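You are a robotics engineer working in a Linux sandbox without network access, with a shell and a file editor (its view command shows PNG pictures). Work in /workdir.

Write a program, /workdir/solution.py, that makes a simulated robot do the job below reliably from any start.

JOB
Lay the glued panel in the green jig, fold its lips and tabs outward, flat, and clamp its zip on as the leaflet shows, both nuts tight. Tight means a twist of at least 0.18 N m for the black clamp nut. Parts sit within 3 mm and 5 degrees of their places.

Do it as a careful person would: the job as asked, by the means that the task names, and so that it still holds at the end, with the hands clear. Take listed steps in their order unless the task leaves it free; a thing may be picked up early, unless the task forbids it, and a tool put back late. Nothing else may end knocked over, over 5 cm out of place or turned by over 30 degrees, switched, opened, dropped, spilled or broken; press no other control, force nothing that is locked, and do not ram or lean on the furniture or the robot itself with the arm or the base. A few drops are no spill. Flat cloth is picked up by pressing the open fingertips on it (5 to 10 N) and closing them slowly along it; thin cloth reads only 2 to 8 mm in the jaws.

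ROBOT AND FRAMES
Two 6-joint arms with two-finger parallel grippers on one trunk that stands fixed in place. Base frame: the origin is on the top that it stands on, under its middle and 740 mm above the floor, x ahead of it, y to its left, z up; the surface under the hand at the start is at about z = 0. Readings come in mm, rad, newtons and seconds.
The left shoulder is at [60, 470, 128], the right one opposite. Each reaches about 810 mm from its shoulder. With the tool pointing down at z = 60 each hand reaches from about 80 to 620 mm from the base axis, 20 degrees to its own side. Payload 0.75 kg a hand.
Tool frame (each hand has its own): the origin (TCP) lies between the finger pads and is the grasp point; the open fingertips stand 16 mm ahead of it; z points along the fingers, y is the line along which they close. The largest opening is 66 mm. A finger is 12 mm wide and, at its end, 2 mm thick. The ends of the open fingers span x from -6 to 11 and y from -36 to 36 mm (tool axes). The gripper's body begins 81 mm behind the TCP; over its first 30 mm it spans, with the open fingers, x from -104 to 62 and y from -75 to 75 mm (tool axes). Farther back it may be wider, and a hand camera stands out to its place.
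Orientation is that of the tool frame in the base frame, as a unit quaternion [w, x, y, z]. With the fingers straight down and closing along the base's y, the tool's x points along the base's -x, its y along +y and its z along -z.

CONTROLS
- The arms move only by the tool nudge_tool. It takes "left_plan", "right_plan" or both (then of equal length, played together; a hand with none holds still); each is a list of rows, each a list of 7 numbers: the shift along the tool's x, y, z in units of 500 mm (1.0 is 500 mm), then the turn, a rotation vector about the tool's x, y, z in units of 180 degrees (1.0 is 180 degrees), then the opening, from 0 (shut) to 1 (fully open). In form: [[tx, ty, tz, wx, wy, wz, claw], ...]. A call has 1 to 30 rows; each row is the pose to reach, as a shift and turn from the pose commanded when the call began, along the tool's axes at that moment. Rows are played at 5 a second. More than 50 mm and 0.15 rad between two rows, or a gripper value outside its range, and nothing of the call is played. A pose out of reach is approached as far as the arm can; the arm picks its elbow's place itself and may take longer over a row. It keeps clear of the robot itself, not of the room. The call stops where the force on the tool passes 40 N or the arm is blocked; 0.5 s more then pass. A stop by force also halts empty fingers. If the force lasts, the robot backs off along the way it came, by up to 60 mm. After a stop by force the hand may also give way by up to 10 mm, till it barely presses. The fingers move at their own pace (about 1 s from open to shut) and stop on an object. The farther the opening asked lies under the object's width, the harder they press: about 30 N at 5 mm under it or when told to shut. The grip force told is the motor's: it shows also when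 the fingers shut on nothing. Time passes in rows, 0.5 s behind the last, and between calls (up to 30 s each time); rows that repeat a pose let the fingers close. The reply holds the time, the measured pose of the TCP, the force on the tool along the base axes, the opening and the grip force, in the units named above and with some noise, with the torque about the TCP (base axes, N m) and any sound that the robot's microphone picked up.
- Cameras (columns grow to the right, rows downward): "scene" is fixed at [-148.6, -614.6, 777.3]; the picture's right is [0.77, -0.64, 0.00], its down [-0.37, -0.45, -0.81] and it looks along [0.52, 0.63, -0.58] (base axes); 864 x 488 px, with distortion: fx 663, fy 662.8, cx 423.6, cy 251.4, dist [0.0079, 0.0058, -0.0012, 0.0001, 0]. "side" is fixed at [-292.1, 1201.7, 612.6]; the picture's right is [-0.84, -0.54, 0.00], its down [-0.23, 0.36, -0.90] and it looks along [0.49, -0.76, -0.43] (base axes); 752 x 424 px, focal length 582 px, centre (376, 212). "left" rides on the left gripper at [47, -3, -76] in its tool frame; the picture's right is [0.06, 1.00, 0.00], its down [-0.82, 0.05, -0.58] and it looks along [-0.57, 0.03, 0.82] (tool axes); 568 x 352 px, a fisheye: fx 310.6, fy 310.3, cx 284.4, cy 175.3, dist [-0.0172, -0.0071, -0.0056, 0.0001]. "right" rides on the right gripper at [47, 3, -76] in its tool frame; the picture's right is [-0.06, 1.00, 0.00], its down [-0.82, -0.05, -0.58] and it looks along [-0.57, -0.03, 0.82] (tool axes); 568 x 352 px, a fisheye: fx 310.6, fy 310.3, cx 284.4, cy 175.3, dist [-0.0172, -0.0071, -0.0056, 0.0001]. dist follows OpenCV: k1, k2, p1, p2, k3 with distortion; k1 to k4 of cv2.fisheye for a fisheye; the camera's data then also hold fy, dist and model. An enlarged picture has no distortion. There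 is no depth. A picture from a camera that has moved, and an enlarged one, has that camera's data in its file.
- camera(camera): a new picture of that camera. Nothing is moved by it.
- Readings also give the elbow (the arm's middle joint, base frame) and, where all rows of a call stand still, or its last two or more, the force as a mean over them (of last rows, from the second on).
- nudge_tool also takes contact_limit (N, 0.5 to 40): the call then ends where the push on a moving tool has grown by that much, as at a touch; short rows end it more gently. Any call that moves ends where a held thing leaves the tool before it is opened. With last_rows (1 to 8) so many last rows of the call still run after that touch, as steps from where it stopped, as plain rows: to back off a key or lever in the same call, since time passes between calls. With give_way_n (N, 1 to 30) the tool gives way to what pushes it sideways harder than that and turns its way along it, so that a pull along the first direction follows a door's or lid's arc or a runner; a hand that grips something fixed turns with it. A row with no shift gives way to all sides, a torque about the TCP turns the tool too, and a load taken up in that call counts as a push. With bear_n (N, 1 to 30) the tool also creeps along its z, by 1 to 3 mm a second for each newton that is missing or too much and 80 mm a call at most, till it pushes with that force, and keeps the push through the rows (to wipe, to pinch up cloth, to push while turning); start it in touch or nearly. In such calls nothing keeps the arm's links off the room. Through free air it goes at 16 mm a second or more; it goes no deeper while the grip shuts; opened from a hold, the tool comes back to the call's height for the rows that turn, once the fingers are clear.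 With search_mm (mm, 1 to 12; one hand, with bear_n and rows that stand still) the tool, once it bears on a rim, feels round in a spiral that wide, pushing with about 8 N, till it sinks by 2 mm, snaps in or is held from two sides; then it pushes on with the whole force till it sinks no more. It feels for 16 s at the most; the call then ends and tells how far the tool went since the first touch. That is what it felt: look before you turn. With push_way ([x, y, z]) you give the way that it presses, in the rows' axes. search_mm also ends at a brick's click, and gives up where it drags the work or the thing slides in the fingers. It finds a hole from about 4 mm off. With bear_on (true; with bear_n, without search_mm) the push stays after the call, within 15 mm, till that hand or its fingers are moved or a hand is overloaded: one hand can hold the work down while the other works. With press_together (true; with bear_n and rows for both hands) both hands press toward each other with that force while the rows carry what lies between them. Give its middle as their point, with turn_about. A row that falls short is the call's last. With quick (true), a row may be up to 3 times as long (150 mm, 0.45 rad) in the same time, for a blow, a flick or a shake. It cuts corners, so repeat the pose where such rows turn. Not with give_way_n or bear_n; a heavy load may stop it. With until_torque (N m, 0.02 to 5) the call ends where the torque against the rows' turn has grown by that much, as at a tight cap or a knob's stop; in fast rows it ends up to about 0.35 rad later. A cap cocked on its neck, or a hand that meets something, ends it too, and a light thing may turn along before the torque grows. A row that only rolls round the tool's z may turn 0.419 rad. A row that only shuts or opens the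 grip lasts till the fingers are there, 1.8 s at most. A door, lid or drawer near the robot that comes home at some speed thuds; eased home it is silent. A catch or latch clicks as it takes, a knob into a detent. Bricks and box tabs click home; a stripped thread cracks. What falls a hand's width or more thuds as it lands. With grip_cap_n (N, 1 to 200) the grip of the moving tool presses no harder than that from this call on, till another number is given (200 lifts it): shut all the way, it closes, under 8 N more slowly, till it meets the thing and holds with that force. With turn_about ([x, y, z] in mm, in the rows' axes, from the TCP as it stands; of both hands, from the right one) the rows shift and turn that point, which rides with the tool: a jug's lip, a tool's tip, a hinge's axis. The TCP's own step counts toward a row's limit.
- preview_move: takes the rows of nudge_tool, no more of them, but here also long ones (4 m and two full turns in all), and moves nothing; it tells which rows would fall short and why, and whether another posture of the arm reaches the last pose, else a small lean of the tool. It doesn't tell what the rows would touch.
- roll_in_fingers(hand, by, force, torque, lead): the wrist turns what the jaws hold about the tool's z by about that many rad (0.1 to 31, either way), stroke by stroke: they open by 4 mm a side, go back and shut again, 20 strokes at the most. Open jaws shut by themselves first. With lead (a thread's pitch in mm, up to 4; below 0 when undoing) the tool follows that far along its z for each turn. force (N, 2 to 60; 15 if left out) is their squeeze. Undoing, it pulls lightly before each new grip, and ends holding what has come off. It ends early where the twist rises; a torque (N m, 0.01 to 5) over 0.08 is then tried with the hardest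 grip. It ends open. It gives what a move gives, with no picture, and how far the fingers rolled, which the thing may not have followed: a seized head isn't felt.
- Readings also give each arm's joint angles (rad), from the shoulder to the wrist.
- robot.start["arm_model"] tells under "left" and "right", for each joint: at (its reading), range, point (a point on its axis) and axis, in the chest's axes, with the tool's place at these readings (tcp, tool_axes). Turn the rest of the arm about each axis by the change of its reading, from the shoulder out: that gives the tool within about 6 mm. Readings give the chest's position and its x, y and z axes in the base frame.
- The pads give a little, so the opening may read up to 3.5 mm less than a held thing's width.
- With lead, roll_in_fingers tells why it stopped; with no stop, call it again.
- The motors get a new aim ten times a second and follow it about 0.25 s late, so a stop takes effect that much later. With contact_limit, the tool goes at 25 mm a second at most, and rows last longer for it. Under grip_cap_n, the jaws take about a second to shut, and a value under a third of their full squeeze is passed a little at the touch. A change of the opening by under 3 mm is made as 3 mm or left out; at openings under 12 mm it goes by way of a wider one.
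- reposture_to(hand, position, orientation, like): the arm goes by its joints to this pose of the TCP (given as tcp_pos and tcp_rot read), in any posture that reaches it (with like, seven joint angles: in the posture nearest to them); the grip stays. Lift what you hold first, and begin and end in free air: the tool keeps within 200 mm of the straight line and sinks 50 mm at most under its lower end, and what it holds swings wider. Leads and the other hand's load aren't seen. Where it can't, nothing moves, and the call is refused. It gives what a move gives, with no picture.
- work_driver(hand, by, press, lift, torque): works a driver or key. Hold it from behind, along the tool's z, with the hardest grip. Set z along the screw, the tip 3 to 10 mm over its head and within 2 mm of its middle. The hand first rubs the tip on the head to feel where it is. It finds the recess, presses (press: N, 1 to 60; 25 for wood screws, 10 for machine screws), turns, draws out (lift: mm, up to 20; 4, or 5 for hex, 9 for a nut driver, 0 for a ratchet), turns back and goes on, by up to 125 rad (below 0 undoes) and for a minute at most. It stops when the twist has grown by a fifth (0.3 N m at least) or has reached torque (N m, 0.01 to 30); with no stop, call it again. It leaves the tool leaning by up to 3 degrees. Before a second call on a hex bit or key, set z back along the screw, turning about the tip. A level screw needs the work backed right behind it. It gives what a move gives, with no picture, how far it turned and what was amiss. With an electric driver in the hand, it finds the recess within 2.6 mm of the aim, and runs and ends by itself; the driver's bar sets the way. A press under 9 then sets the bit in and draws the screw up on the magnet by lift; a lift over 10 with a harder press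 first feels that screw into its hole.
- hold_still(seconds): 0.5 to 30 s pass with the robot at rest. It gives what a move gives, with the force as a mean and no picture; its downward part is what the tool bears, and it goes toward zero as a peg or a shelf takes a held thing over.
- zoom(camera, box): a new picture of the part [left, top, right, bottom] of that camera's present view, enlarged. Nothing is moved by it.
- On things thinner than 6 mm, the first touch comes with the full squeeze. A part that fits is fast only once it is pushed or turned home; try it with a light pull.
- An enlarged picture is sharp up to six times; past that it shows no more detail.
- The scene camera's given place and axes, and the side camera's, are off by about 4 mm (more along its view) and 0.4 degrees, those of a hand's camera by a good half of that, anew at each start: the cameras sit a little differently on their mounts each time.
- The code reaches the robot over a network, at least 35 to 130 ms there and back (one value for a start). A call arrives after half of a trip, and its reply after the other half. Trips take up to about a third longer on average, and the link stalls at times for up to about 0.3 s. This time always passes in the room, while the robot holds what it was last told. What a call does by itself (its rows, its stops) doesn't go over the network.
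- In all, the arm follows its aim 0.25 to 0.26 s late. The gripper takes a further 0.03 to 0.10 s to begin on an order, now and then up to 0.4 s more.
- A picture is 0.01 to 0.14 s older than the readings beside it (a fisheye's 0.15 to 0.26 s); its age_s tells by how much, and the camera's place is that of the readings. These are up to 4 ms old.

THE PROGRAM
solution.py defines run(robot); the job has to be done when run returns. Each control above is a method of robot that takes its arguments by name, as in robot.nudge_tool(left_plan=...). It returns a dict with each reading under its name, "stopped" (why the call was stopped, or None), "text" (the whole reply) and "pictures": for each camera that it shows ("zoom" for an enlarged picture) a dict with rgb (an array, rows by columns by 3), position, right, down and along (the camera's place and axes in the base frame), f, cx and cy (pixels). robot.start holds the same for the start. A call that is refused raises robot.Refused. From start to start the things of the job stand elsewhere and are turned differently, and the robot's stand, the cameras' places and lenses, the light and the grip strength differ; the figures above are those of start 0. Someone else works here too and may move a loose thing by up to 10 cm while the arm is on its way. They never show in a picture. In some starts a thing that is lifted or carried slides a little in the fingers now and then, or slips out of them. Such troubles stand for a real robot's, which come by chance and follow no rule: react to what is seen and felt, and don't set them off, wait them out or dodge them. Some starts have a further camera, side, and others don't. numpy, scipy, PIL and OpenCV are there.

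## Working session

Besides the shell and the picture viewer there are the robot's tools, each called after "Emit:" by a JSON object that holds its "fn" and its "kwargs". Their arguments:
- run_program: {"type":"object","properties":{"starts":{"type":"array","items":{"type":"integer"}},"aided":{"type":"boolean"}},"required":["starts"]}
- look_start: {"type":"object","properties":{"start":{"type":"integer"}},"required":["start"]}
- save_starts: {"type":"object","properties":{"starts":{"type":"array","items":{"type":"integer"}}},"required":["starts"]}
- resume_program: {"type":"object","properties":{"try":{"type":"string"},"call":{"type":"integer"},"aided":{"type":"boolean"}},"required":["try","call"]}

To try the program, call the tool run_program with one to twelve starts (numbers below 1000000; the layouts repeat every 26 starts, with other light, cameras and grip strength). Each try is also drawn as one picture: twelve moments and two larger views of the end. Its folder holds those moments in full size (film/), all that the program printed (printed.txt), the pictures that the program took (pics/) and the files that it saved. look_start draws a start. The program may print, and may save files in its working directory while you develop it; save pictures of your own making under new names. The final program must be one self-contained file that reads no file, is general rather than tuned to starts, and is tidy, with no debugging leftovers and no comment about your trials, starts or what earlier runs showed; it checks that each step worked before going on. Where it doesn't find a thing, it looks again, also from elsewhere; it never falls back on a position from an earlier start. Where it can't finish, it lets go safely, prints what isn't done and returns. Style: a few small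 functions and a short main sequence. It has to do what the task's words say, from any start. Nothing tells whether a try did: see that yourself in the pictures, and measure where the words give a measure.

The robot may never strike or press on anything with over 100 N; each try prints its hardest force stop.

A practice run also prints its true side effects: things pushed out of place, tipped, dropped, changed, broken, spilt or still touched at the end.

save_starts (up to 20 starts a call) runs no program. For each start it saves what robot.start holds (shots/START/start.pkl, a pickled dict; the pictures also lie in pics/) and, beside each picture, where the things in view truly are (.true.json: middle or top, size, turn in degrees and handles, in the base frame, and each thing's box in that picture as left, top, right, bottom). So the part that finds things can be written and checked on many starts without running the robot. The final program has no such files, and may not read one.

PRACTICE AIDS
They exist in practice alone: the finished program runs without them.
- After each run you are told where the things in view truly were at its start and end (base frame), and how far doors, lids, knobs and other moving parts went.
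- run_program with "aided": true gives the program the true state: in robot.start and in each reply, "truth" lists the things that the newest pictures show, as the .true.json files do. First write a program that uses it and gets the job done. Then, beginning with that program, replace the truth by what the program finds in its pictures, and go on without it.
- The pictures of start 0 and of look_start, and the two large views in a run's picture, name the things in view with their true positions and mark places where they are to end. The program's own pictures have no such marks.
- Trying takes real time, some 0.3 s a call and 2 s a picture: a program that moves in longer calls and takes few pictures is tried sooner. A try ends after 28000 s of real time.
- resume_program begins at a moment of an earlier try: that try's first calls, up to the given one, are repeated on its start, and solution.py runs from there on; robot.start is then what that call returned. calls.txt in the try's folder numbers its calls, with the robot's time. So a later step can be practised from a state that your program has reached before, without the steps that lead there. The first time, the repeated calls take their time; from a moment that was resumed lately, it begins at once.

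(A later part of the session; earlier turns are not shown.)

```bash
cd /workdir; cat src/e_find.py
```

```text
# ---------------------------------------------------------------- finding things

TABLE_MIDDLE, TABLE_RADIUS = (330, 150), 480
SEEN_SPREAD = [15, 15, 6, 3, 2, 5]


class Bench:
    """The cameras, the arms and the things, with all that is believed about them."""

    def __init__(self, robot):
        self.robot, self.belief = robot, Belief()
        self.scene = Camera(robot, self.belief, 'scene')
        self.jig, self.panel, self.zip, self.frame, self.pad, self.bar, *self.nuts = [
            Thing(self.belief, model) for model in (JIG, PANEL, ZIP, FRAME, PAD, BAR, NUT, NUT)]
        self.left, self.right = [Arm(robot, self.belief, name, self.jig) for name in ('left', 'right')]
        self.stack = set()

    def park(self, arm):
        place = fingertips(shift(*arm.pivots[0][:2]), x=230, z=190)
        if norm(arm.tool()[:3, 3] - place[:3, 3]) > 40:
            arm.travel(place, MAX_OPENING)

    def use(self, arm):
        """The other arm gets out of the way."""
        self.park(self.left if arm is self.right else self.right)
        return arm

    def over_jig(self, point):
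        return outside_jig(apply(inv(self.jig.pose), point)) < 0

    def fit_jig(self, arm, picture, thing=None, **options):
        covers = [part.solid for part in self.stack | {thing} if part]
        seen = fit(arm, picture, self.jig, covers, **options)
        note('jig', arm.report)  #DEV
        return seen

    def fit_thing(self, camera, picture, thing, **options):
        """The black zip's ends can't be told from the shadows in the pockets."""
        shadows = [(self.jig.pose @ turn('z', yaw), POCKET.hull) for yaw in (0, 180) if thing.model is ZIP]
        return fit(camera, picture, thing, [] if thing.holder else shadows, **options)

    def arm_for(self, point):
        return self.use(self.left if point[1] > -25 or norm((point - self.left.pivots[0])[:2]) < 560 else self.right)


def outside_jig(point):
    """How far a point (in the jig's frame) lies outside the jig's outline."""
    return -cv2.pointPolygonTest(JIG.corners.astype(np.float32), (float(point[0]), float(point[1])), True)


def fingertips(T, x=0.0, y=0.0, z=0.0, yaw=0.0, lean=0.0):
    """The tool's pose with its fingertips at a point of T.  At yaw 0 the camera looks toward x, and the wrist leans so."""
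    return T @ shift(x, y, z) @ turn('z', yaw) @ turn('y', lean) @ DOWN @ shift(-TIP_X, 0, -TIP_Z)


def go_to_view(arm, T, height, yaws):
    """Look at the origin of T from above, leaning toward the shoulder where it is far."""
    way = np.degrees(np.arctan2(*(T[:3, 3] - arm.pivots[0])[1::-1]))
    for lean in range(0, 61, 10):
        for yaw in sorted(yaws, key=lambda yaw: abs(wrap(yaw_of(T) + yaw - way))):
            leaning = shift(*T[:3, 3]) @ turn('z', way) @ turn('y', -lean)
            view = fingertips(leaning, z=height, yaw=yaw_of(T) + yaw - way)
            if arm.reaches(view, 25):
                return arm.travel(arm.raised(view), MAX_OPENING)
    raise OutOfReach('a thing lies too far away')


def lookouts(bench):
    """Cameras that show the table from one place after another."""
    for arm in (bench.right, bench.left):
        bench.park(arm)
    yield bench.scene
    for x, y in [(330, 130), (470, 360), (300, 470), (150, 290), (480, 540), (300, -130), (170, -90), (450, -170)]:
        arm = bench.arm_for(np.array([x, y, 0]))
        go_to_view(arm, shift(x, y), 210, [0])
        yield arm


def sightings(camera, picture, thing, z, centre, radius):
    """Poses at which the thing's outline may be in the picture, the best first."""
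    model = thing.model
    yaws = {JIG: range(-45, 46, 5), PANEL: range(-180, 180, 6), NUT: [0]}.get(model, range(-90, 90, 5))
    return candidates(camera, picture, model, z, centre, radius, yaws, 6 if model is NUT else 3)


def recognise(bench, camera, picture, thing, T, least):
    """Fit the thing to the picture, beginning at the pose T."""
    if thing.model is NUT and any(n.known and n is not thing and norm((n.pose - T)[:2, 3]) < 24 for n in bench.nuts):
        return False
    spread = {JIG: [15, 15, .1, .02, .02, 4], NUT: [15, 15, 7, .1, .1, .1]}.get(thing.model, SEEN_SPREAD)
    thing.put(T, spread)
    thing.known = bench.fit_thing(camera, picture, thing, least=least, widest=8 if camera is bench.scene else 22)
    note('recognise', thing.name, camera.name, camera.report, thing.known, st(thing.local))  #DEV
    return thing.known


def slider_end(arm, picture, zip_):
    """1 or -1 for the end of the zip that has the slider, which is wider than the teeth; 0 if it can't be told."""
    widths = []
    for side in (1, -1):
        points = [[(x, side * y, 3) for x in np.arange(-11, 11.1, .5)] for y in range(73, 81)]
        across = look_up(arm, picture, picture.rgb, apply(zip_.pose, points)).mean(0)
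        contrast = np.maximum(norm(across - np.median(across[np.r_[:6, -6:0]], 0), axis=1) - 2, 0)
        widths.append(.5 * contrast.sum() / max(contrast.max(), 6))
    note('slider', widths)  #DEV
    return int(np.sign(widths[0] - widths[1])) if abs(widths[0] - widths[1]) > 1.8 else 0


def examine(bench, thing):
    """Measure the pose of a thing from close above the place where it is thought to be."""
    for _ in range(3):
        expected = level(thing.pose, thing.pose[2, 3])
        arm = bench.arm_for(expected[:3, 3])
        if thing.model is NUT:
            go_to_view(arm, expected, 110, range(0, 360, 30))
        else:
            go_to_view(arm, expected, 140, [0, 180])
        picture = arm.take()
        bench.fit_jig(arm, picture, thing, widest=11)
        guesses = [expected] + sightings(arm, picture, thing, expected[2, 3], expected[:2, 3], 120)
        found = any(recognise(bench, arm, picture, thing, T, .6) for T in guesses)
        show(arm, picture, [bench.jig, thing], 'examine_' + thing.name)  #DEV
        if not found:
            break
        moved = to_step(inv(expected) @ thing.pose)
        if norm(moved[:2]) < 25 and abs(wrap(np.degrees(moved[5]), 180)) < 25:
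            if not bench.over_jig(thing.pose[:3, 3]):
                thing.rests_at(0 if thing.model is NUT or thing.pose[2, 3] < REST_TOP / 2 else REST_TOP)
            if thing.model is not ZIP:
                return True
            end = slider_end(arm, picture, thing)
            if end < 0:
                thing.reverse()
            if end:
                return True
    thing.known = False
    return False


def look_aslant(bench, thing):
    """A second view of a thing in the jig, which tells how high its ends lie."""
    arm = bench.use(bench.left)
    arm.travel(fingertips(bench.jig.pose @ shift(0, 0, JIG_TOP) @ turn('y', -25), x=15, z=125), MAX_OPENING)
    picture = arm.take()
    bench.fit_jig(arm, picture, thing, widest=11)
    seen = bench.fit_thing(arm, picture, thing, widest=16)
    note('aslant', thing.name, arm.report, seen)  #DEV
    show(arm, picture, [bench.jig, thing], 'aslant_' + thing.name)  #DEV
    return seen


def locate(bench, thing):
    """Find a thing: where it was, else wherever a camera shows its like."""
    if thing.known and examine(bench, thing):
        return
    tried = []
    for camera in lookouts(bench):
        picture = camera.take()
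        z, least = (0, .6) if thing.model is NUT else (REST_TOP, .35)
        seen = [thing.pose for T in sightings(camera, picture, thing, z, TABLE_MIDDLE, TABLE_RADIUS)
                if recognise(bench, camera, picture, thing, T, least)]
        for T in sorted(seen, key=lambda T: bench.over_jig(T[:3, 3])):
            if all(norm((T - other)[:2, 3]) > 60 for other in tried):
                tried.append(T)
                thing.put(T, SEEN_SPREAD)
                with suppress(OutOfReach):
                    if examine(bench, thing):
                        return
    thing.known = False
    raise Failed(f'the {thing.name} was not found')


def calibrate(bench, arm, views):
    """Learn the arm's offsets from pictures of the jig."""
    jig, good = bench.jig, 0
    bench.use(arm)
    for x, y, height, yaw in views:
        go_to_view(arm, jig.pose @ shift(x, y), height, [yaw, yaw + 180])
        picture = arm.take()
        seen = candidates(arm, picture, JIG, 0, jig.pose[:2, 3], 40, yaw_of(jig.pose) + np.arange(-8, 9, 1.5), 1)
        steps = [step_to_see(arm, picture, jig, T) for T in seen if not good] + [None]
        good += any(bench.fit_jig(arm, picture, first_step=step) for step in steps)
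        note('calibrate', arm.name, arm.report, good, st(jig.local), np.degrees(arm.offsets), st(arm.mount))  #DEV
        show(arm, picture, [jig], 'calibrate')  #DEV
    if good < 2:
        raise Failed(f"the {arm.name} hand's camera doesn't make out the jig")


def survey(bench):
    """Find the jig and calibrate both arms on it."""
    for camera in lookouts(bench):
        picture = camera.take()
        if any(recognise(bench, camera, picture, bench.jig, T, .45)
               for T in sightings(camera, picture, bench.jig, 0, TABLE_MIDDLE, TABLE_RADIUS)):
            break
    else:
        raise Failed('the jig was not found')
    calibrate(bench, bench.left, [(-110, 0, 210, 0), (-70, -10, 130, 45), (-80, 0, 110, -30), (-60, 70, 150, -90),
                                  (-20, -90, 90, -90)])
    calibrate(bench, bench.right, [(-60, -100, 200, 90), (-40, -120, 120, 45), (-20, -110, 100, 135), (0, -90, 90, -70)])
```

```bash
cd /workdir; cat src/f_job.py
```

```text
# ---------------------------------------------------------------- laying the parts in the jig

PANEL_TOP, BAR_TOP = JIG_TOP + 1.2, 40.0
SLIDE = [.3, 2, 2.5, 2.5, .7, .5]                     # how far a thing may slide in the fingers


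class Handling:
    """How a part is taken and where it goes.  Heights are those of its underside, in the jig's frame."""

    def __init__(self, width, force, depth, seat, hover, floor, x=0.0, seat_x=0.0, spare=14.0):
        self.width, self.force, self.spare = width, force, spare       # between the fingers; room when they are open
        self.x, self.depth = x, depth                                  # where the fingertips go, in the part's frame
        self.seat, self.hover = shift(seat_x, 0, seat), hover          # its place; the height that clears the guides
        self.floor = floor                                             # how low the fingertips may go there


HANDLING = {
    PANEL: Handling(33.4, 6, 6, JIG_TOP, 35, JIG_TOP - 1, x=52.5, seat_x=-WINDOW_X, spare=7.6),
    ZIP: Handling(30, 8, 6.5, 22.9, 36, PANEL_TOP - 1),
    FRAME: Handling(34, 8, 5, 24, 32, PANEL_TOP + 1.5),
    PAD: Handling(30, 12, 2, 26, 36, 27.5),
    BAR: Handling(32, 30, 5, 32, STUD_TOP + 4, 28.5),
    NUT: Handling(27, 20, -2, BAR_TOP, STUD_TOP + 4, BAR_TOP),
}


def seats(bench, thing):
    """The part's place in the jig's frame, either way round if it may be.  Frame and pad have to clear the slider."""
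    seat = HANDLING[thing.model].seat
    if thing.model in (FRAME, PAD):
        zip_ = inv(bench.jig.pose) @ bench.zip.pose
        seat = level(shift(y=-zip_[1, 3]) @ zip_, seat[2, 3])
    return [seat] if thing.model in (PANEL, ZIP) else [seat, seat @ turn('z', 180)]


def seated(bench, thing, within):
    """Whether the part lies flat in its place.  The zip's ends are hard to see, but it lies flat only between them."""
    def miss():
        return min((to_step(inv(bench.jig.pose @ seat) @ thing.pose) for seat in seats(bench, thing)),
                   key=lambda step: abs(step[5]))

    if norm(miss()[:2]) > 15 or not look_aslant(bench, thing):
        return False
    x, y, z, pitch, roll, yaw = miss()
    note('seated?', thing.name, st(from_step(miss())), truth(bench.left, thing))  #DEV
    return np.hypot(x, y / 6 if thing.model is ZIP else y) < within and z < 2.5 and abs(pitch) < rad(.55) and abs(yaw) < rad(2)


def tips_of(tool):
    """The height of the lowest corner of the fingertips."""
    return apply(tool, [(TIP_X + x, 0, TIP_Z) for x in (-4, 4)])[:, 2].min()


def grasp_at(model, y, yaw, lean):
    """The tool's pose in a part's frame, with the fingertips as deep as they are to go."""
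    grasp = fingertips(np.eye(4), HANDLING[model].x, y, 0, yaw, lean)
    return shift(z=-HANDLING[model].depth - tips_of(grasp)) @ grasp


def choose_grasp(bench, thing, tried):
    """An arm and a grasp (the tool's pose in the thing's frame) that reach both the thing and its seat."""
    how = HANDLING[thing.model]
    offsets = [0, 15, -15] if thing.model is BAR else [0, 15, -15, 30, -30, 45, -45]
    options = [(abs(y) / 30 + (abs(lean) / 10) ** 1.3 + .3 * (yaw * y < 0) + .1 * (yaw > 0)
                + sum(abs(y - other) < 20 for other in tried), y, yaw, lean)
               for y in offsets for yaw in (-90, 90) for lean in range(-40, 31, 5)]
    for bend in (30, 16):
        for _, y, yaw, lean in sorted(options):
            grasp = grasp_at(thing.model, y, yaw, lean)
            for arm in (bench.left, bench.right):
                for seat in seats(bench, thing):
                    poses = [shift(z=25) @ thing.pose, shift(z=how.hover + 10 - seat[2, 3]) @ bench.jig.pose @ seat]
                    if all(arm.reaches(T @ grasp, bend) for T in poses):
                        note('grasp', thing.name, arm.name, y, yaw, lean, bend)  #DEV
                        return bench.use(arm), grasp, seat
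    raise Failed(f'no arm reaches both the {thing.name} and the jig')


def pick(bench, arm, thing, grasp, how):
    def above(height):
        return shift(z=height) @ thing.pose @ grasp

    arm.travel(above(34), how.width + how.spare)
    thing.doubt([1, 1, .1, .05, .05, .3])
    picture = arm.take()
    seen = bench.fit_thing(arm, picture, thing, widest=22)
    note('pregrasp', arm.report, st(thing.local))  #DEV
    show(arm, picture, [thing], 'pregrasp_' + thing.name)  #DEV
    if not seen:
        raise Failed(f'the {thing.name} is no longer where it was')
    ready = how.depth + thing.model.height + 7
    arm.move(above(ready), pace=10)
    arm.settle(above(ready), within=.8)
    on_frame = thing.model in (PAD, BAR) and bench.over_jig(thing.pose[:3, 3])
    arm.touch(above(on_frame * np.clip(how.floor - tips_of(above(0)), 0, how.depth + 1.5)))
    note('down', st(inv(above(0)) @ arm.tool()), arm.force, 'tips', tips_of(inv(thing.pose) @ arm.tool()))  #DEV
    if tips_of(inv(thing.pose) @ arm.tool()) > thing.model.height / 2 + 1.5:
        raise Failed(f"the fingers don't get down to the {thing.name}")
    arm.grip(0, 8, grip_cap_n=how.force)
    note('grip', arm.width, arm.reply[arm.name + '_grip_force'], truth(arm, thing))  #DEV
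    if not arm.holds(how.width):
        raise Failed(f'the fingers missed the {thing.name}')
    miss = to_step(inv(thing.pose @ grasp) @ arm.tool())
    thing.put(inv(grasp @ from_step(miss * (1, 0, 1, 0, 1, 0))), [.8, 1, 1, .5, .7, .5], arm)
    arm.move(shift(z=20) @ arm.tool(), pace=5)
    note('lifted', arm.width, truth(arm, thing))  #DEV


def look_in_hand(bench, arm, thing, how):
    """Measure the held thing and the jig under it."""
    if not arm.holds(how.width):
        raise Failed(f'the {thing.name} has slipped out')
    thing.doubt(SLIDE)
    picture = arm.take()
    bench.fit_jig(arm, picture, thing, widest=8)
    seen = bench.fit_thing(arm, picture, thing, widest=22)
    note('in hand', seen, arm.report, st(thing.local), 'in jig', st(inv(bench.jig.pose) @ thing.pose), truth(arm, thing))  #DEV
    show(arm, picture, [bench.jig, thing], 'inhand_' + thing.name)  #DEV


def line_up(bench, arm, thing, how, at):
    """Carry the held thing to just above its place; at(z) is the tool's pose that has it there at height z."""
    arm.travel(at(how.hover + 10), pace=30)
    look_in_hand(bench, arm, thing, how)
    arm.move(at(how.hover), pace=5)
    for _ in range(3):
        arm.settle(at(how.hover))
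        aim = at(how.hover)
        look_in_hand(bench, arm, thing, how)
        if norm((aim - at(how.hover))[:2, 3]) < .7:
            break


def slip_over_stud(bench, arm, thing, how, at):
    """Lower the held thing till the stud is in its hole; if it lands on the stud's top, line it up again."""
    for _ in range(3):
        line_up(bench, arm, thing, how, at)
        arm.touch(at(STUD_TOP - 9))
        note('over stud', st(inv(bench.jig.pose) @ thing.pose), arm.force, truth(arm, thing))  #DEV
        if (inv(bench.jig.pose) @ thing.pose)[2, 3] < STUD_TOP - 4:
            return
    raise Failed(f"the {thing.name} doesn't go over the stud")


def place(bench, arm, thing, seat, how):
    def at(z, y=0.0, tilt=0.0):
        return bench.jig.pose @ shift(0, y, z) @ turn('x', tilt) @ shift(z=-seat[2, 3]) @ seat @ inv(thing.local)

    approach = slip_over_stud if thing.model is BAR else line_up
    approach(bench, arm, thing, how, at)
    last = at(seat[2, 3])
    if thing.model in (ZIP, PAD):
        # One end dips into its pocket and is pushed up to the wall; then the other end has room.
        side = -np.sign((inv(bench.jig.pose) @ arm.tool())[1, 0])
        arm.move(at(how.hover, -4 * side), at(33, -4 * side, -3 * side), pace=3)
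        note('dipped', st(inv(bench.jig.pose) @ thing.pose), arm.force, truth(arm, thing))  #DEV
        arm.move(at(33, 2.5 * side, -3 * side), pace=2, free=False)
        note('pushed', st(inv(bench.jig.pose) @ thing.pose), arm.force, truth(arm, thing))  #DEV
        last = at(seat[2, 3] + 2, 2 * side, (-1.5 if thing.model is ZIP else -.5) * side)
    last = shift(z=max(-1, how.floor - tips_of(last))) @ last
    arm.touch(last)
    if thing.model is FRAME:                          # no guide corrects its place
        arm.settle(last)
    note('lowered', st(inv(bench.jig.pose) @ thing.pose), arm.force, truth(arm, thing))  #DEV
    arm.grip(how.width + 6, 5)
    note('released', truth(arm, thing))  #DEV
    thing.put(bench.jig.pose @ seat, SEEN_SPREAD)
    arm.move(shift(z=25) @ arm.tool(), pace=8)


def let_go(arm):
    arm.grip(max(arm.width + 6, arm.opening), 5)
    arm.move(arm.raised(arm.tool()), pace=10)


def put_back(arm, thing, origin):
    """Put down what is still in the hand where it came from, and go up."""
    if thing.holder and arm.holds(HANDLING[thing.model].width):
        with suppress(Failed):
            arm.travel(shift(z=15) @ origin, pace=30)
        arm.touch(shift(z=(origin - arm.tool())[2, 3]) @ arm.tool())
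    if thing.holder:
        thing.put(level(thing.pose, 0 if thing.model is NUT else REST_TOP), SEEN_SPREAD)
    let_go(arm)


def carry(bench, arm, thing, grasp, deliver):
    """One attempt to pick a thing up and deliver it.  False if the fingers didn't get hold of it."""
    origin, held = thing.pose @ grasp, False
    try:
        pick(bench, arm, thing, grasp, HANDLING[thing.model])
        held = True
        deliver()
    except Failed as trouble:
        print('Trying again:', trouble)
        note('trouble', trouble, arm.width, truth(arm, thing))  #DEV
        put_back(arm, thing, origin)
    return held


def lay(bench, thing):
    """Bring a part to its seat in the jig, and see that it lies there."""
    how, tried = HANDLING[thing.model], []
    for attempt in range(9):
        locate(bench, thing)
        if seated(bench, thing, min(1.5 + .2 * attempt, 2.8)):
            return bench.stack.add(thing)
        arm, grasp, seat = choose_grasp(bench, thing, tried)
        tried = [] if carry(bench, arm, thing, grasp, lambda: place(bench, arm, thing, seat, how)) else tried + [grasp[1, 3]]
    raise Failed(f"the {thing.name} can't be brought to its place")


# ---------------------------------------------------------------- folding

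def fold_lips(arm, window):
    """Shut fingers go into the window and open, sweeping both lips outward; then they press them down."""
    def at(z):
        return fingertips(window, z=z, yaw=-90)

    arm.travel(at(14), 0)
    arm.settle(at(14), within=.8)
    arm.move(at(5.5), pace=3)
    arm.settle(at(5))
    arm.grip(17)
    if arm.width < 15:
        arm.grip(0)
        arm.move(at(14), pace=5)
        raise Failed("the lips don't give way")
    arm.move(at(-3), pace=2)
    note('lips', arm.force, lips(arm.robot))  #DEV
    arm.move(at(14), pace=5)


def fold_tab(arm, window, side):
    """Shut fingers sweep the tab outward from within the window, and press it down."""
    def at(y, z):
        return fingertips(window, 0, side * y, z, -90)

    arm.move(at(72, 14), pace=25, opening=0)
    arm.move(at(72, 4.5), pace=3)
    arm.settle(at(72, 4))
    arm.move(at(88, 4), pace=3)
    arm.move(at(88, -2), pace=2)
    note('tab', arm.force, lips(arm.robot))  #DEV
    arm.move(at(88, 14), pace=5)


def window_of(panel):
    return level(panel.pose @ shift(WINDOW_X), JIG_TOP)


def folded(bench, arm, side):
    """Seen from above one end of the window, the dark lips and the tab reach this far out only if they lie flat."""
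    go_to_view(arm, window_of(bench.panel) @ shift(y=side * 88), 110, [0])
    picture = arm.take()
    bench.fit_jig(arm, picture, bench.panel, widest=8)
    bench.fit_thing(arm, picture, bench.panel, widest=8)
    edges = [[(x, side * y, 2) for x, y in [(9.7, 65), (-9, 65), (0, 89)]]]
    note('folded', side, arm.report, look_up(arm, picture, picture.tones[0], apply(window_of(bench.panel), edges)), lips(arm.robot))  #DEV
    show(arm, picture, [bench.jig, bench.panel], 'folded')  #DEV
    return (look_up(arm, picture, picture.colour('dark'), apply(window_of(bench.panel), edges)) > .5).all()


def lay_and_fold(bench):
    lay(bench, bench.panel)
    arm = bench.use(bench.left)
    fold_lips(arm, window_of(bench.panel))
    for side in (1, -1):
        fold_tab(arm, window_of(bench.panel), side)
    if not all([folded(bench, arm, side) for side in (-1, 1)]):
        raise Failed("the lips and tabs don't all lie flat")
```

```bash
cd /workdir; cat src/g_nuts.py src/h_main.py; cat dev.py
```

```text
# ---------------------------------------------------------------- the nuts

NUT_OPENING = 38.0
TIGHT, SNUG = .27, .38                                # N m at the wrist, whose own friction takes .05: the least, the aim
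HAND = np.array([(x, side * y, z) for side in (1, -1) for left, right, y, z in      # its outside, open round a nut
                 [(-3, 9, 23, 16), (-10, 16, 29, -2), (-26, 32, 44, -46), (-104, 70, 75, -81), (-104, 70, 25, -81)]
                 for x in np.linspace(left, right, 5)])


def slide_out(arm, top, distance):
    """Shut fingertips press on a nut's top, behind its middle lest it tip, and slide it along -x."""
    def at(x, z):
        return fingertips(top, x=7 + x, z=z, yaw=-90)

    arm.travel(at(0, 9), 0)
    arm.settle(at(0, 9))
    arm.touch(at(0, -2))
    note('drag', (arm.tool() - at(0, 0))[:3, 3], arm.force, '')  #DEV
    arm.move(at(0, -4), at(-distance, -4), pace=4, free=False)
    note('dragged', (arm.tool() - at(-distance, 0))[:3, 3], arm.force, [(t['centre'], t.get('tilt')) for t in ROBOT.last.get('truth', []) if 'nut' in t['name']])  #DEV
    arm.move(shift(z=20) @ arm.tool(), pace=8)


def clear_notch(bench):
    """A nut in the jig's notch would be shut in by the panel."""
    arm, nut, notch = bench.use(bench.left), bench.nuts[0], bench.jig.pose @ shift(-100)
    for _ in range(5):
        go_to_view(arm, notch, 90, [0])
        picture = arm.take()
        bench.fit_jig(arm, picture, widest=11)
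        found = any(recognise(bench, arm, picture, nut, T, .35) for T in sightings(arm, picture, nut, 0, notch[:2, 3], 36))
        show(arm, picture, [bench.jig, nut], 'notch')  #DEV
        nut.known = False
        if not found:
            return
        nut.rests_at(0)
        x, y, _ = (inv(notch) @ nut.pose)[:3, 3]
        slide_out(arm, notch @ shift(x, y, NUT.height), x + 60)
    raise Failed("a nut can't be got out of the jig's notch")


def crowding(bench, nut, tool):
    """How close the hand comes to the jig, to the other nut and to the leaflet, whose ends may lie just beside the nut."""
    points = apply(inv(bench.jig.pose) @ tool, HAND)
    x, y, z = points.T
    here, other = [(inv(bench.jig.pose) @ n.pose)[:2, 3] for n in sorted(bench.nuts, key=lambda n: n is not nut)]
    end = np.clip(abs(here[1]) - 40, 165, 260) if here[0] > LEAFLET_FOOT else 260
    gaps = [np.maximum(.8 * (LEAFLET_FOOT + LEAFLET_SLOPE * z - x), abs(y) - end),
            np.maximum([outside_jig(point) for point in points], z - BAR_TOP),
            np.maximum(norm(points[:, :2] - other, axis=1) - 14, z - NUT.height)]
    return sum(np.maximum(25 - gap.min(), 0) ** 2 for gap in gaps) / 20


def choose_nut_grasp(bench, nut, tried):
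    """The roomiest way to take the nut.  Its frame is turned so that the fingers close along its x."""
    arm, ahead = bench.use(bench.left), bench.left.azimuth(nut.pose @ DOWN)
    grasps = {lean: grasp_at(NUT, 8 * np.sin(rad(lean)), -90, lean) for lean in range(-30, 21, 10)}
    poses = {yaw: shift(*nut.pose[:3, 3]) @ turn('z', yaw + 90) for yaw in range(-180, 180, 15)}
    options = [(crowding(bench, nut, poses[yaw] @ grasps[lean]) + abs(wrap(yaw - ahead)) / 150 + abs(lean) / 8
                + 20 * sum(abs(wrap(yaw - other, 180)) < 25 for other in tried), yaw, lean)
               for yaw in poses for lean in grasps]
    for _, yaw, lean in sorted(options):
        if all(arm.reaches(shift(z=z) @ poses[yaw] @ grasps[lean]) for z in (0, 35)):
            note('grasp nut', yaw, lean, _)  #DEV
            nut.put(poses[yaw], [1, 1, .3, .05, .05, .05])
            return arm, grasps[lean], yaw
    raise Failed('a nut lies out of reach')


def put_on_stud(bench, arm, nut, stud):
    """Slip the held nut over the stud, down to where the thread begins, and let go of it."""
    def turned(yaw):
        return lambda z: bench.jig.pose @ stud @ shift(z=z) @ turn('z', yaw) @ inv(nut.local)

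    ahead = arm.azimuth(bench.jig.pose @ stud @ DOWN) - yaw_of(bench.jig.pose) + 90
    ways = [turned(ahead + side * yaw) for yaw in range(0, 151, 30) for side in (1, -1)]
    at = next((at for bend in (30, 16) for at in ways if arm.reaches(at(STUD_TOP + 15), bend)), ways[0])
    slip_over_stud(bench, arm, nut, HANDLING[NUT], at)
    arm.grip(NUT_OPENING)
    nut.put(bench.jig.pose @ stud @ shift(z=STUD_TOP - 7), [.5, .5, 3, .1, .1, .1])
    bench.stack.add(nut)


def around(bench, stud, yaw):
    """The tool on the stud's axis, with the fingertips just above the bar."""
    return shift(*apply(bench.jig.pose @ stud, (0, 0, BAR_TOP + 3.5 + TIP_Z))) @ turn('z', yaw) @ DOWN


def take_hold(bench, arm, stud):
    """Wind the open hand back, centre it on the stud, and shut it on the nut."""
    arm.roll(arm.joints[5] - 2.4)
    arm.settle(around(bench, stud, yaw_of(arm.tool() @ DOWN)), within=1.2)
    arm.grip(0, grip_cap_n=30)
    if not arm.holds(HANDLING[NUT].width):
        raise Failed('there is no nut on the stud')


def is_tight(arm):
    """Turn on in small steps; whether the twist gets high enough and stays so."""
    twists = [0, 0, 0]
    while len(twists) < 25 and np.mean(twists[-3:]) < SNUG:
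        arm.roll(.035)
        twists.append(arm.twist)
    note('twists', twists)  #DEV
    return np.mean(twists[-3:]) > TIGHT


def screw_down(bench, stud):
    """Turn the nut on this stud stroke by stroke till it is tight."""
    arm = bench.use(bench.left)
    start = around(bench, stud, yaw_of(arm.tool() @ DOWN))
    if norm((start - arm.tool())[:2, 3]) > 15:
        arm.travel(shift(z=25) @ start, NUT_OPENING)
        arm.settle(shift(z=25) @ start, within=1.2)
    arm.move(start, pace=4, opening=NUT_OPENING)
    for _ in range(14):
        take_hold(bench, arm, stud)
        tight = not arm.roll(4.8, until_torque=.12) and is_tight(arm)
        note('stroke', round(arm.joints[5], 2), st(inv(bench.jig.pose @ stud) @ arm.tool())[:3], arm.width, arm.force, arm.twist, tight)  #DEV
        arm.grip(NUT_OPENING, 3)
        if tight:
            return arm.move(shift(z=30) @ arm.tool(), pace=8)
    raise Failed("the nut doesn't get tight")


def fetch_nut(bench, nut, stud):
    """Find a nut and put it on a stud.  The other one is looked for first, so that the hand keeps clear of it."""
    tried = []
    for other in bench.nuts:
        if other is not nut and not other.known:
            locate(bench, other)
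    for _ in range(8):
        locate(bench, nut)
        arm, grasp, yaw = choose_nut_grasp(bench, nut, tried)
        tried = [] if carry(bench, arm, nut, grasp, lambda: put_on_stud(bench, arm, nut, stud)) else tried + [yaw]
        if nut in bench.stack:
            return
    raise Failed("a nut can't be put on its stud")


# ---------------------------------------------------------------- the job

def succeeds(bench, step, *arguments):
    """Give a step three tries; after a failed one the hands let go and rise."""
    for _ in range(3):
        try:
            step(bench, *arguments)
            return True
        except (Failed, bench.robot.Refused, np.linalg.LinAlgError) as trouble:
            print('Trouble:', trouble)
            note('setback', trouble)  #DEV
            for arm in (bench.left, bench.right):
                with suppress(Failed, bench.robot.Refused):
                    let_go(arm)
    return False


def run(robot):
    bench = Bench(robot)
    bench = prepare(bench)  #DEV
    steps = [('find the jig', survey), ('clear its notch', clear_notch), ('lay the panel and fold its flaps', lay_and_fold)]
    steps += [(f'lay the {part.name}', lay, part) for part in (bench.zip, bench.frame, bench.pad, bench.bar)]
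    for nut, side, stud in zip(bench.nuts, ('left', 'right'), (shift(y=STUD_Y), shift(y=-STUD_Y))):
        steps += [(f'put on the {side} nut', fetch_nut, nut, stud), (f'tighten the {side} nut', screw_down, stud)]
    steps = steps[FIRST:LAST]  #DEV
    while steps and succeeds(bench, *steps[0][1:]):
        save(bench, steps[0][0])  #DEV
        steps.pop(0)
    for arm in (bench.left, bench.right):
        succeeds(bench, Bench.park, arm)
    print('Not done: ' + '; '.join(step[0] for step in steps) if steps else 'The zip is clamped and both nuts are tight.')
    finish(bench, steps)  #DEV


# ---- dev helpers (not in final)
import pickle, json, time, glob
np.set_printoptions(precision=2, suppress=True, linewidth=200)
LOG=open('log.txt','a'); ROBOT=None
def note(*a):
    print(f'[{ROBOT.n}]',*a,file=LOG); LOG.flush()
log=note
def overlay(camera,picture,things,name,sc=2):
    im=cv2.resize(np.clip(picture.rgb[:,:,::-1],0,255).astype(np.uint8),None,fx=sc,fy=sc,interpolation=cv2.INTER_CUBIC)
    for t in things:
        T=inv(camera.eye(picture))@t.pose
        for o in t.model.outlines:
            P=apply(T,o.seen_from(inv(T)[:3,3]))
            for u,v in (picture.project(P[P[:,2]>5])+.5)*sc-.5:
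                if abs(u)<5000 and abs(v)<5000: cv2.circle(im,(int(u*16),int(v*16)),16,(255,0,255),-1,cv2.LINE_AA,4)
    if name: cv2.imwrite(name,im)
    return im
def show(camera,picture,things,name): overlay(camera,picture,things,f'{ROBOT.n:03d}_{name}.jpg')
def tpose(t): return shift(t['centre'][0],t['centre'][1],t['foot_top_z'][0])@turn('z',t['yaw']+90)
def st(T):
    s=to_step(T); return np.r_[s[:3],np.degrees(s[3:])]
TN=dict(panel='glued purse panel',zip='black zip',frame='white stiffener frame',pad='red press pad',bar='press bar',nut='black clamp nut')
def truth(arm,thing):
    ts=[t for t in ROBOT.last.get('truth',[]) if t['name']==TN[thing.name]]
    if not ts: return ''
    t=min(ts,key=lambda t:norm(np.array(t['centre'])-thing.pose[:3,3])); return f"TRUE {t['centre']} y{t['yaw']} t{t.get('tilt')} {t.get('foot_top_z')}"
class Rec:
    """robot proxy: counts calls, keeps the replies"""
    def __init__(s,robot): s.r=robot; s.last=s.first=s.start=robot.start; s.Refused=robot.Refused; s.n=0; s.calls=[]; s.truth={t["name"]:t for t in robot.start.get("truth",[])}
    def __getattr__(s,k):
        f=getattr(s.r,k)
        def g(**kw):
            r=f(**kw); s.n+=1; s.calls.append((k,kw,r)); s.last=r
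            for t in r.get('truth',[]): s.truth[t['name']]=t
            return r
        return g
    def dump(s): pickle.dump(dict(start=s.start,calls=s.calls),open('rec.pkl','wb'))
job=run; FIRST,LAST=0,None
def prepare(b): return b
def finish(b,steps):
    b.robot.camera(camera='scene'); note('FINISH', [s[0] for s in steps])
    if steps: import builtins; builtins.print('NOT DONE',steps[0][0])
def main(robot): job(robot)
def run(robot):
    global ROBOT
    ROBOT=robot=Rec(robot)
    global print
    import builtins,traceback
    print=lambda *a,**k: builtins.print(*a,**k) if 'file' in k else None
    try: main(robot)
    except Exception as e: note(traceback.format_exc()); builtins.print('FAILED',repr(e))
    finally: robot.dump()
def parts(b): return [b.belief]+b.belief.parts
def save(b,tag=''):
    S=[]
    for o in parts(b):
        S.append({k:v for k,v in o.__dict__.items() if isinstance(v,(np.ndarray,float,int,bool,np.floating,np.bool_))})
        S[-1]['_holder']=getattr(getattr(o,'holder',None),'name',None)
    pickle.dump(dict(S=S,start=ROBOT.first,n=ROBOT.n,truth=ROBOT.truth,stack=[parts(b).index(t) for t in b.stack],extra={k:v for k,v in b.__dict__.items() if k=='rests'}),open(f'ck_{ROBOT.n}.pkl','wb')); note('checkpoint',tag)
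def resume(robot,run,call):
    D=pickle.load(open(f'/workdir/runs/{run}/ck_{call}.pkl','rb')); now=robot.start; robot.start=robot.first=D['start']; robot.n=D['n']; robot.truth=D['truth']
    b=Bench(robot)
    for o,S in zip(parts(b),D['S']):
        h=S.pop('_holder'); o.__dict__.update(S)
        if isinstance(o,Thing): o.holder=getattr(b,h) if h else None
    b.stack={parts(b)[k] for k in D['stack']}; b.__dict__.update(D['extra'])
    if 'left_tcp_rot' in now: b.left.read(now); b.right.read(now)
    return b
def snap(robot,cam,name,box=None):
    r=robot.zoom(camera=cam,box=box)['pictures']['zoom'] if box else robot.camera(camera=cam)['pictures'][cam]
    cv2.imwrite(f'{robot.n:03d}_{name}.jpg',np.asarray(r['rgb'])[:,:,::-1])
def zoom_on(robot,cam,P,half,name):
    pic=Picture(robot.start['pictures'][cam]); T=inv(pic.told); u,v=pic.project(apply(T,np.array(P,float))); r=half*pic.lens['f']/apply(T,np.array(P,float))[2]
    W,H=pic.size; snap(robot,cam,name,[int(max(u-r,0)),int(max(v-r*.6,0)),int(min(u+r,W)),int(min(v+r*.6,H))])
def lips(robot): return [t['now'] for k,t in sorted(robot.truth.items()) if 'now' in t]
```

```bash
cd /workdir; cat off2.py; cat e12.py; cat tl.sh lg.sh; ls runs/060_start80 | head -80; ./tl.sh 060_start80 225 300 '' 200 | head -70
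```

```text
# offline helper with dev functions + checkpoint loader
from off import *
import off
class R0:
    n=0; last={}
def note(*a): print(*a)
off.note=note; off.show=lambda *a: None; off.truth=lambda *a:''
def load_ck(run,call):
    D=pickle.load(open(glob.glob(f'/workdir/runs/{run if isinstance(run,str) else str(run).zfill(3)}*/ck_{call}.pkl')[0],'rb'))
    robot=Fake(D['start']); b=Bench(robot); P=[b.belief]+b.belief.parts
    for o,S in zip(P,D['S']):
        h=S.pop('_holder'); o.__dict__.update(S)
        if isinstance(o,Thing): o.holder=getattr(b,h) if h else None
    b.stack={P[k] for k in D['stack']}
    return robot,b
def goto(robot,b,R,n,first=0):
    """read the last readings before call n (1-based) and return that call's picture"""
    calls=R['calls']
    for k,kw,r in calls[:n-first-1][::-1]:
        if 'left_tcp_rot' in r:
            b.left.read(r); b.right.read(r); break
    k,kw,r=calls[n-first-1]; cam=getattr(b,kw['camera'])
    return cam,replay(robot,cam,r)
# stress test: each part is let fall once somewhere on its way
DROP={'panel','zip','frame','pad','bar','nut'}
_line_up=line_up; DROPPED=set(); RNG=None
def line_up(bench, arm, thing, how, at):
    global RNG
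    if RNG is None: RNG=np.random.default_rng(int(np.asarray(ROBOT.first['pictures']['scene']['rgb']).sum())%100000)
    if thing not in DROPPED and thing.name in DROP:
        DROPPED.add(thing); real=ROBOT.nudge_tool
        def hack(**kw):
            del ROBOT.nudge_tool
            plan=kw[arm.name+'_plan']; n=len(plan); k=int(RNG.integers(2,max(3,n-2))); plan=plan[:k+3]
            for row in plan[k:]: row[6]=(how.width+(5 if thing.model is PANEL else 14))/66
            r=real(**{arm.name+'_plan':plan}); r=dict(r); r['stopped']=f'TEST DROP {k}/{n}'
            return r
        ROBOT.nudge_tool=hack
    return _line_up(bench, arm, thing, how, at)
#!/bin/bash
# tl.sh run from to [pattern] [width]
awk -F']' -v a=$2 -v b=$3 '{n=substr($1,2)+0; if(n>=a && n<=b) print}' /workdir/runs/$1/log.txt | grep -E "${4:-.}" | grep -v '  touch' | sed -E 's/ +/ /g; s/\[ /[/g; s/\.0([],])/\1/g; s/the commanded pose.*one//; s/the (left|right) hand was stopped: (stopped in)?//' | cut -c1-${5:-170}
#!/bin/bash
# lg.sh run_start [pattern]
grep -hE "${2:-grasp |down|grip|lifted|in hand|trouble|lowered|released|seated|dipped|pushed|checkpoint|aslant}" /workdir/runs/$1*/log.txt | sed -E 's/ +/ /g; s/\[ /[/g; s/\.0([],])/\1/g' | cut -c1-${3:-200}
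005_calibrate.jpg
007_calibrate.jpg
009_calibrate.jpg
011_calibrate.jpg
013_calibrate.jpg
016_calibrate.jpg
018_calibrate.jpg
020_calibrate.jpg
022_calibrate.jpg
025_notch.jpg
029_examine_panel.jpg
031_pregrasp_panel.jpg
046_examine_panel.jpg
048_examine_panel.jpg
050_pregrasp_panel.jpg
062_inhand_panel.jpg
070_inhand_panel.jpg
078_examine_panel.jpg
080_aslant_panel.jpg
110_folded.jpg
112_folded.jpg
116_examine_zip.jpg
118_pregrasp_zip.jpg
132_examine_zip.jpg
134_examine_zip.jpg
136_pregrasp_zip.jpg
149_inhand_zip.jpg
157_inhand_zip.jpg
169_examine_zip.jpg
171_aslant_zip.jpg
175_examine_frame.jpg
177_pregrasp_frame.jpg
195_examine_frame.jpg
197_examine_frame.jpg
199_pregrasp_frame.jpg
210_inhand_frame.jpg
218_inhand_frame.jpg
231_examine_frame.jpg
233_aslant_frame.jpg
237_examine_pad.jpg
239_pregrasp_pad.jpg
257_examine_pad.jpg
259_examine_pad.jpg
263_examine_pad.jpg
288_examine_pad.jpg
313_examine_pad.jpg
calls.txt
ck_112.pkl
ck_171.pkl
ck_22.pkl
ck_233.pkl
ck_25.pkl
film
film.png
log.txt
pics
printed.txt
rec.pkl
solution.py
[227] lowered [-1.74 -0.6 26.55 -0.08 -0.09 0.07] [0.2 -0.4 0.3] TRUE [334, 114, 27] y-90.0 t0 [27, 28]
[228] released TRUE [334, 114, 24] y-90.0 t0 [24, 25]
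[231] jig 0.2 117/168 e40/86 s-0.02
[231] recognise frame left 0.1 200/214 e32/32 s-0.10 True [326.03 118.53 23.25 0.04 -0.12 1.17]
[233] jig 0.3 152/205 e40/88 s-0.09
[233] aslant frame 3.3 151/195 e32/32 s-0.27 True
[233] seated? frame [-1.25 -1.35 -0.75 0.03 1.83 0.14] TRUE [334, 114, 24] y-90.0 t0 [24, 25]
[233] checkpoint lay the frame
[235] recognise pad scene 4.5 133/138 e21/22 s-0.58 True [433.71 124.83 12.94 -0.31 1.5 0.76]
[235] recognise pad scene 6.4 133/138 e21/22 s-0.56 True [435.97 127.22 10.07 -0.08 1.46 0.95]
[235] recognise pad scene 5.1 107/138 e1/22 s-0.58 False [430.18 92.43 14.02 -0. 0. -0. ]
[237] jig 0.3 4/8 e3/3 s-0.05
[237] recognise pad left 1.5 130/138 e22/22 s0.34 True [430.27 122.13 12.25 -0.76 0.01 0.92]
[237] grasp pad left 0 -90 0 30
[239] pregrasp 3.9 85/85 e11/11 s0.44 [430.49 122.62 13.96 -0.01 0. 0.92]
[250] down [-1.83 0.23 -0.38 -0.2 -0.14 -0.02] [3.1 -2.6 0. ] tips -1.6342681727464683
[251] grip 28.6 10.7 TRUE [438, 115, 17] y-90.0 t0 [14, 20]
[252] lifted 28.6 TRUE [439, 114, 34] y-90.0 t0 [31, 37]
[253] trouble TEST DROP 4/11 43.7 TRUE [423, 114, 12] y-90.0 t138 [0, 24]
[257] jig 0.2 99/148 e25/70 s-0.06
[257] recognise pad left 0.0 0/138 e0/22 s0.00 False [326.57 121.29 14. 0. 0. 0.82]
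[257] recognise pad left 0.2 70/76 e0/0 s0.07 True [410.89 116.28 16.01 -0.02 -0.3 0.99]
[259] jig 0.8 87/97 e19/21 s-0.16
[259] recognise pad left 6.6 118/138 e4/22 s-0.68 False [410.9 116.25 16. -0. 0. 0.99]
[259] recognise pad left 6.5 118/138 e4/22 s-0.67 False [413.37 121.22 16.01 -0. 0. 0. ]
[259] recognise pad left 8.5 119/138 e4/22 s-0.55 False [413.6 93.72 15.98 0. 0. -0. ]
[259] recognise pad left 5.0 103/138 e0/22 s-0.36 False [413.39 148.74 16.01 -0. -0. 0. ]
[261] recognise pad scene 6.7 125/138 e10/22 s0.67 True [410.84 117.47 15.67 -1.74 -2.24 -0.22]
[261] recognise pad scene 6.7 107/138 e1/22 s0.69 False [412.68 87.56 14. 0. 0. 0. ]
[261] recognise pad scene 8.5 123/138 e9/22 s0.70 True [412.53 121.6 13.3 -1.44 -1.92 -0.01]
[263] jig 0.4 56/71 e18/18 s-0.11
[263] recognise pad left 6.7 120/138 e4/22 s-0.66 False [410.89 117.34 15.65 -0. 0. -0.19]
[263] recognise pad left 6.6 120/138 e4/22 s-0.66 False [413.33 119.9 15.66 -0. 0. 0. ]
[263] recognise pad left 5.6 104/138 e0/22 s-0.39 False [413.34 147.4 15.67 0. 0. -0. ]
[263] recognise pad left 5.6 104/138 e0/22 s-0.39 False [413.34 92.34 15.67 -0. 0. 0. ]
[265] recognise pad left 0.2 74/90 e0/0 s0.08 True [412.91 117.51 15.7 -0.52 -0.2 0.93]
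[265] recognise pad left 0.3 77/90 e0/0 s0.10 True [412.22 145.01 15.98 -0.48 -0.24 0.94]
[265] recognise pad left 0.3 71/95 e0/11 s0.09 False [412.51 172.49 14. 0. -0.01 0. ]
[267] recognise pad left 6.2 35/55 e2/11 s-0.58 True [413.09 124.66 7.39 2.46 0.67 1.6 ]
[280] recognise pad right 8.2 86/97 e3/9 s-0.66 True [415.58 125.45 4.95 1.13 0.18 1.14]
[280] recognise pad right 7.5 79/111 e2/18 s-0.60 False [414.81 84.9 13.94 0.01 0.01 0. ]
[280] recognise pad right 8.1 87/98 e4/10 s-0.60 True [415.82 128.08 3.91 1.83 0.06 1.18]
[280] setback the pad was not found
[286] recognise pad scene 6.6 123/138 e9/22 s0.66 True [410.78 117.56 15.64 -1.66 -2.3 -0.2 ]
[286] recognise pad scene 7.5 110/138 e3/22 s0.68 False [412.67 87.57 13.97 -0. 0. 0.01]
[286] recognise pad scene 5.8 103/138 e1/22 s0.67 False [412.43 142.49 14.05 0.01 -0. -0.01]
[288] jig 0.6 48/62 e17/17 s-0.08
[288] recognise pad left 6.0 120/138 e4/22 s-0.55 False [410.85 117.44 15.63 -0. 0. -0.16]
[288] recognise pad left 5.9 120/138 e4/22 s-0.55 False [413.29 120.01 15.64 -0. 0. 0. ]
[288] recognise pad left 5.7 104/138 e0/22 s-0.39 False [413.27 147.47 15.64 0. 0. 0. ]
[288] recognise pad left 5.8 104/138 e0/22 s-0.39 False [415.77 92.48 15.64 0. 0.01 0. ]
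[290] recognise pad left 0.3 75/93 e0/0 s0.09 True [412.77 117.49 15.98 -0.41 -0.23 1.01]
[290] recognise pad left 0.3 75/93 e0/0 s0.09 True [412.18 144.99 15.9 -0.64 -0.23 0.91]
[290] recognise pad left 0.2 69/102 e0/11 s0.07 False [412.48 172.49 13.97 0. -0. -0. ]
[292] recognise pad left 9.5 53/65 e2/11 s-0.72 True [413.56 117.97 5.49 2.8 0.76 1.72]
[296] recognise pad left 12.7 52/56 e7/11 s0.75 True [403.42 123.13 21.94 2.07 -3.58 3.23]
```

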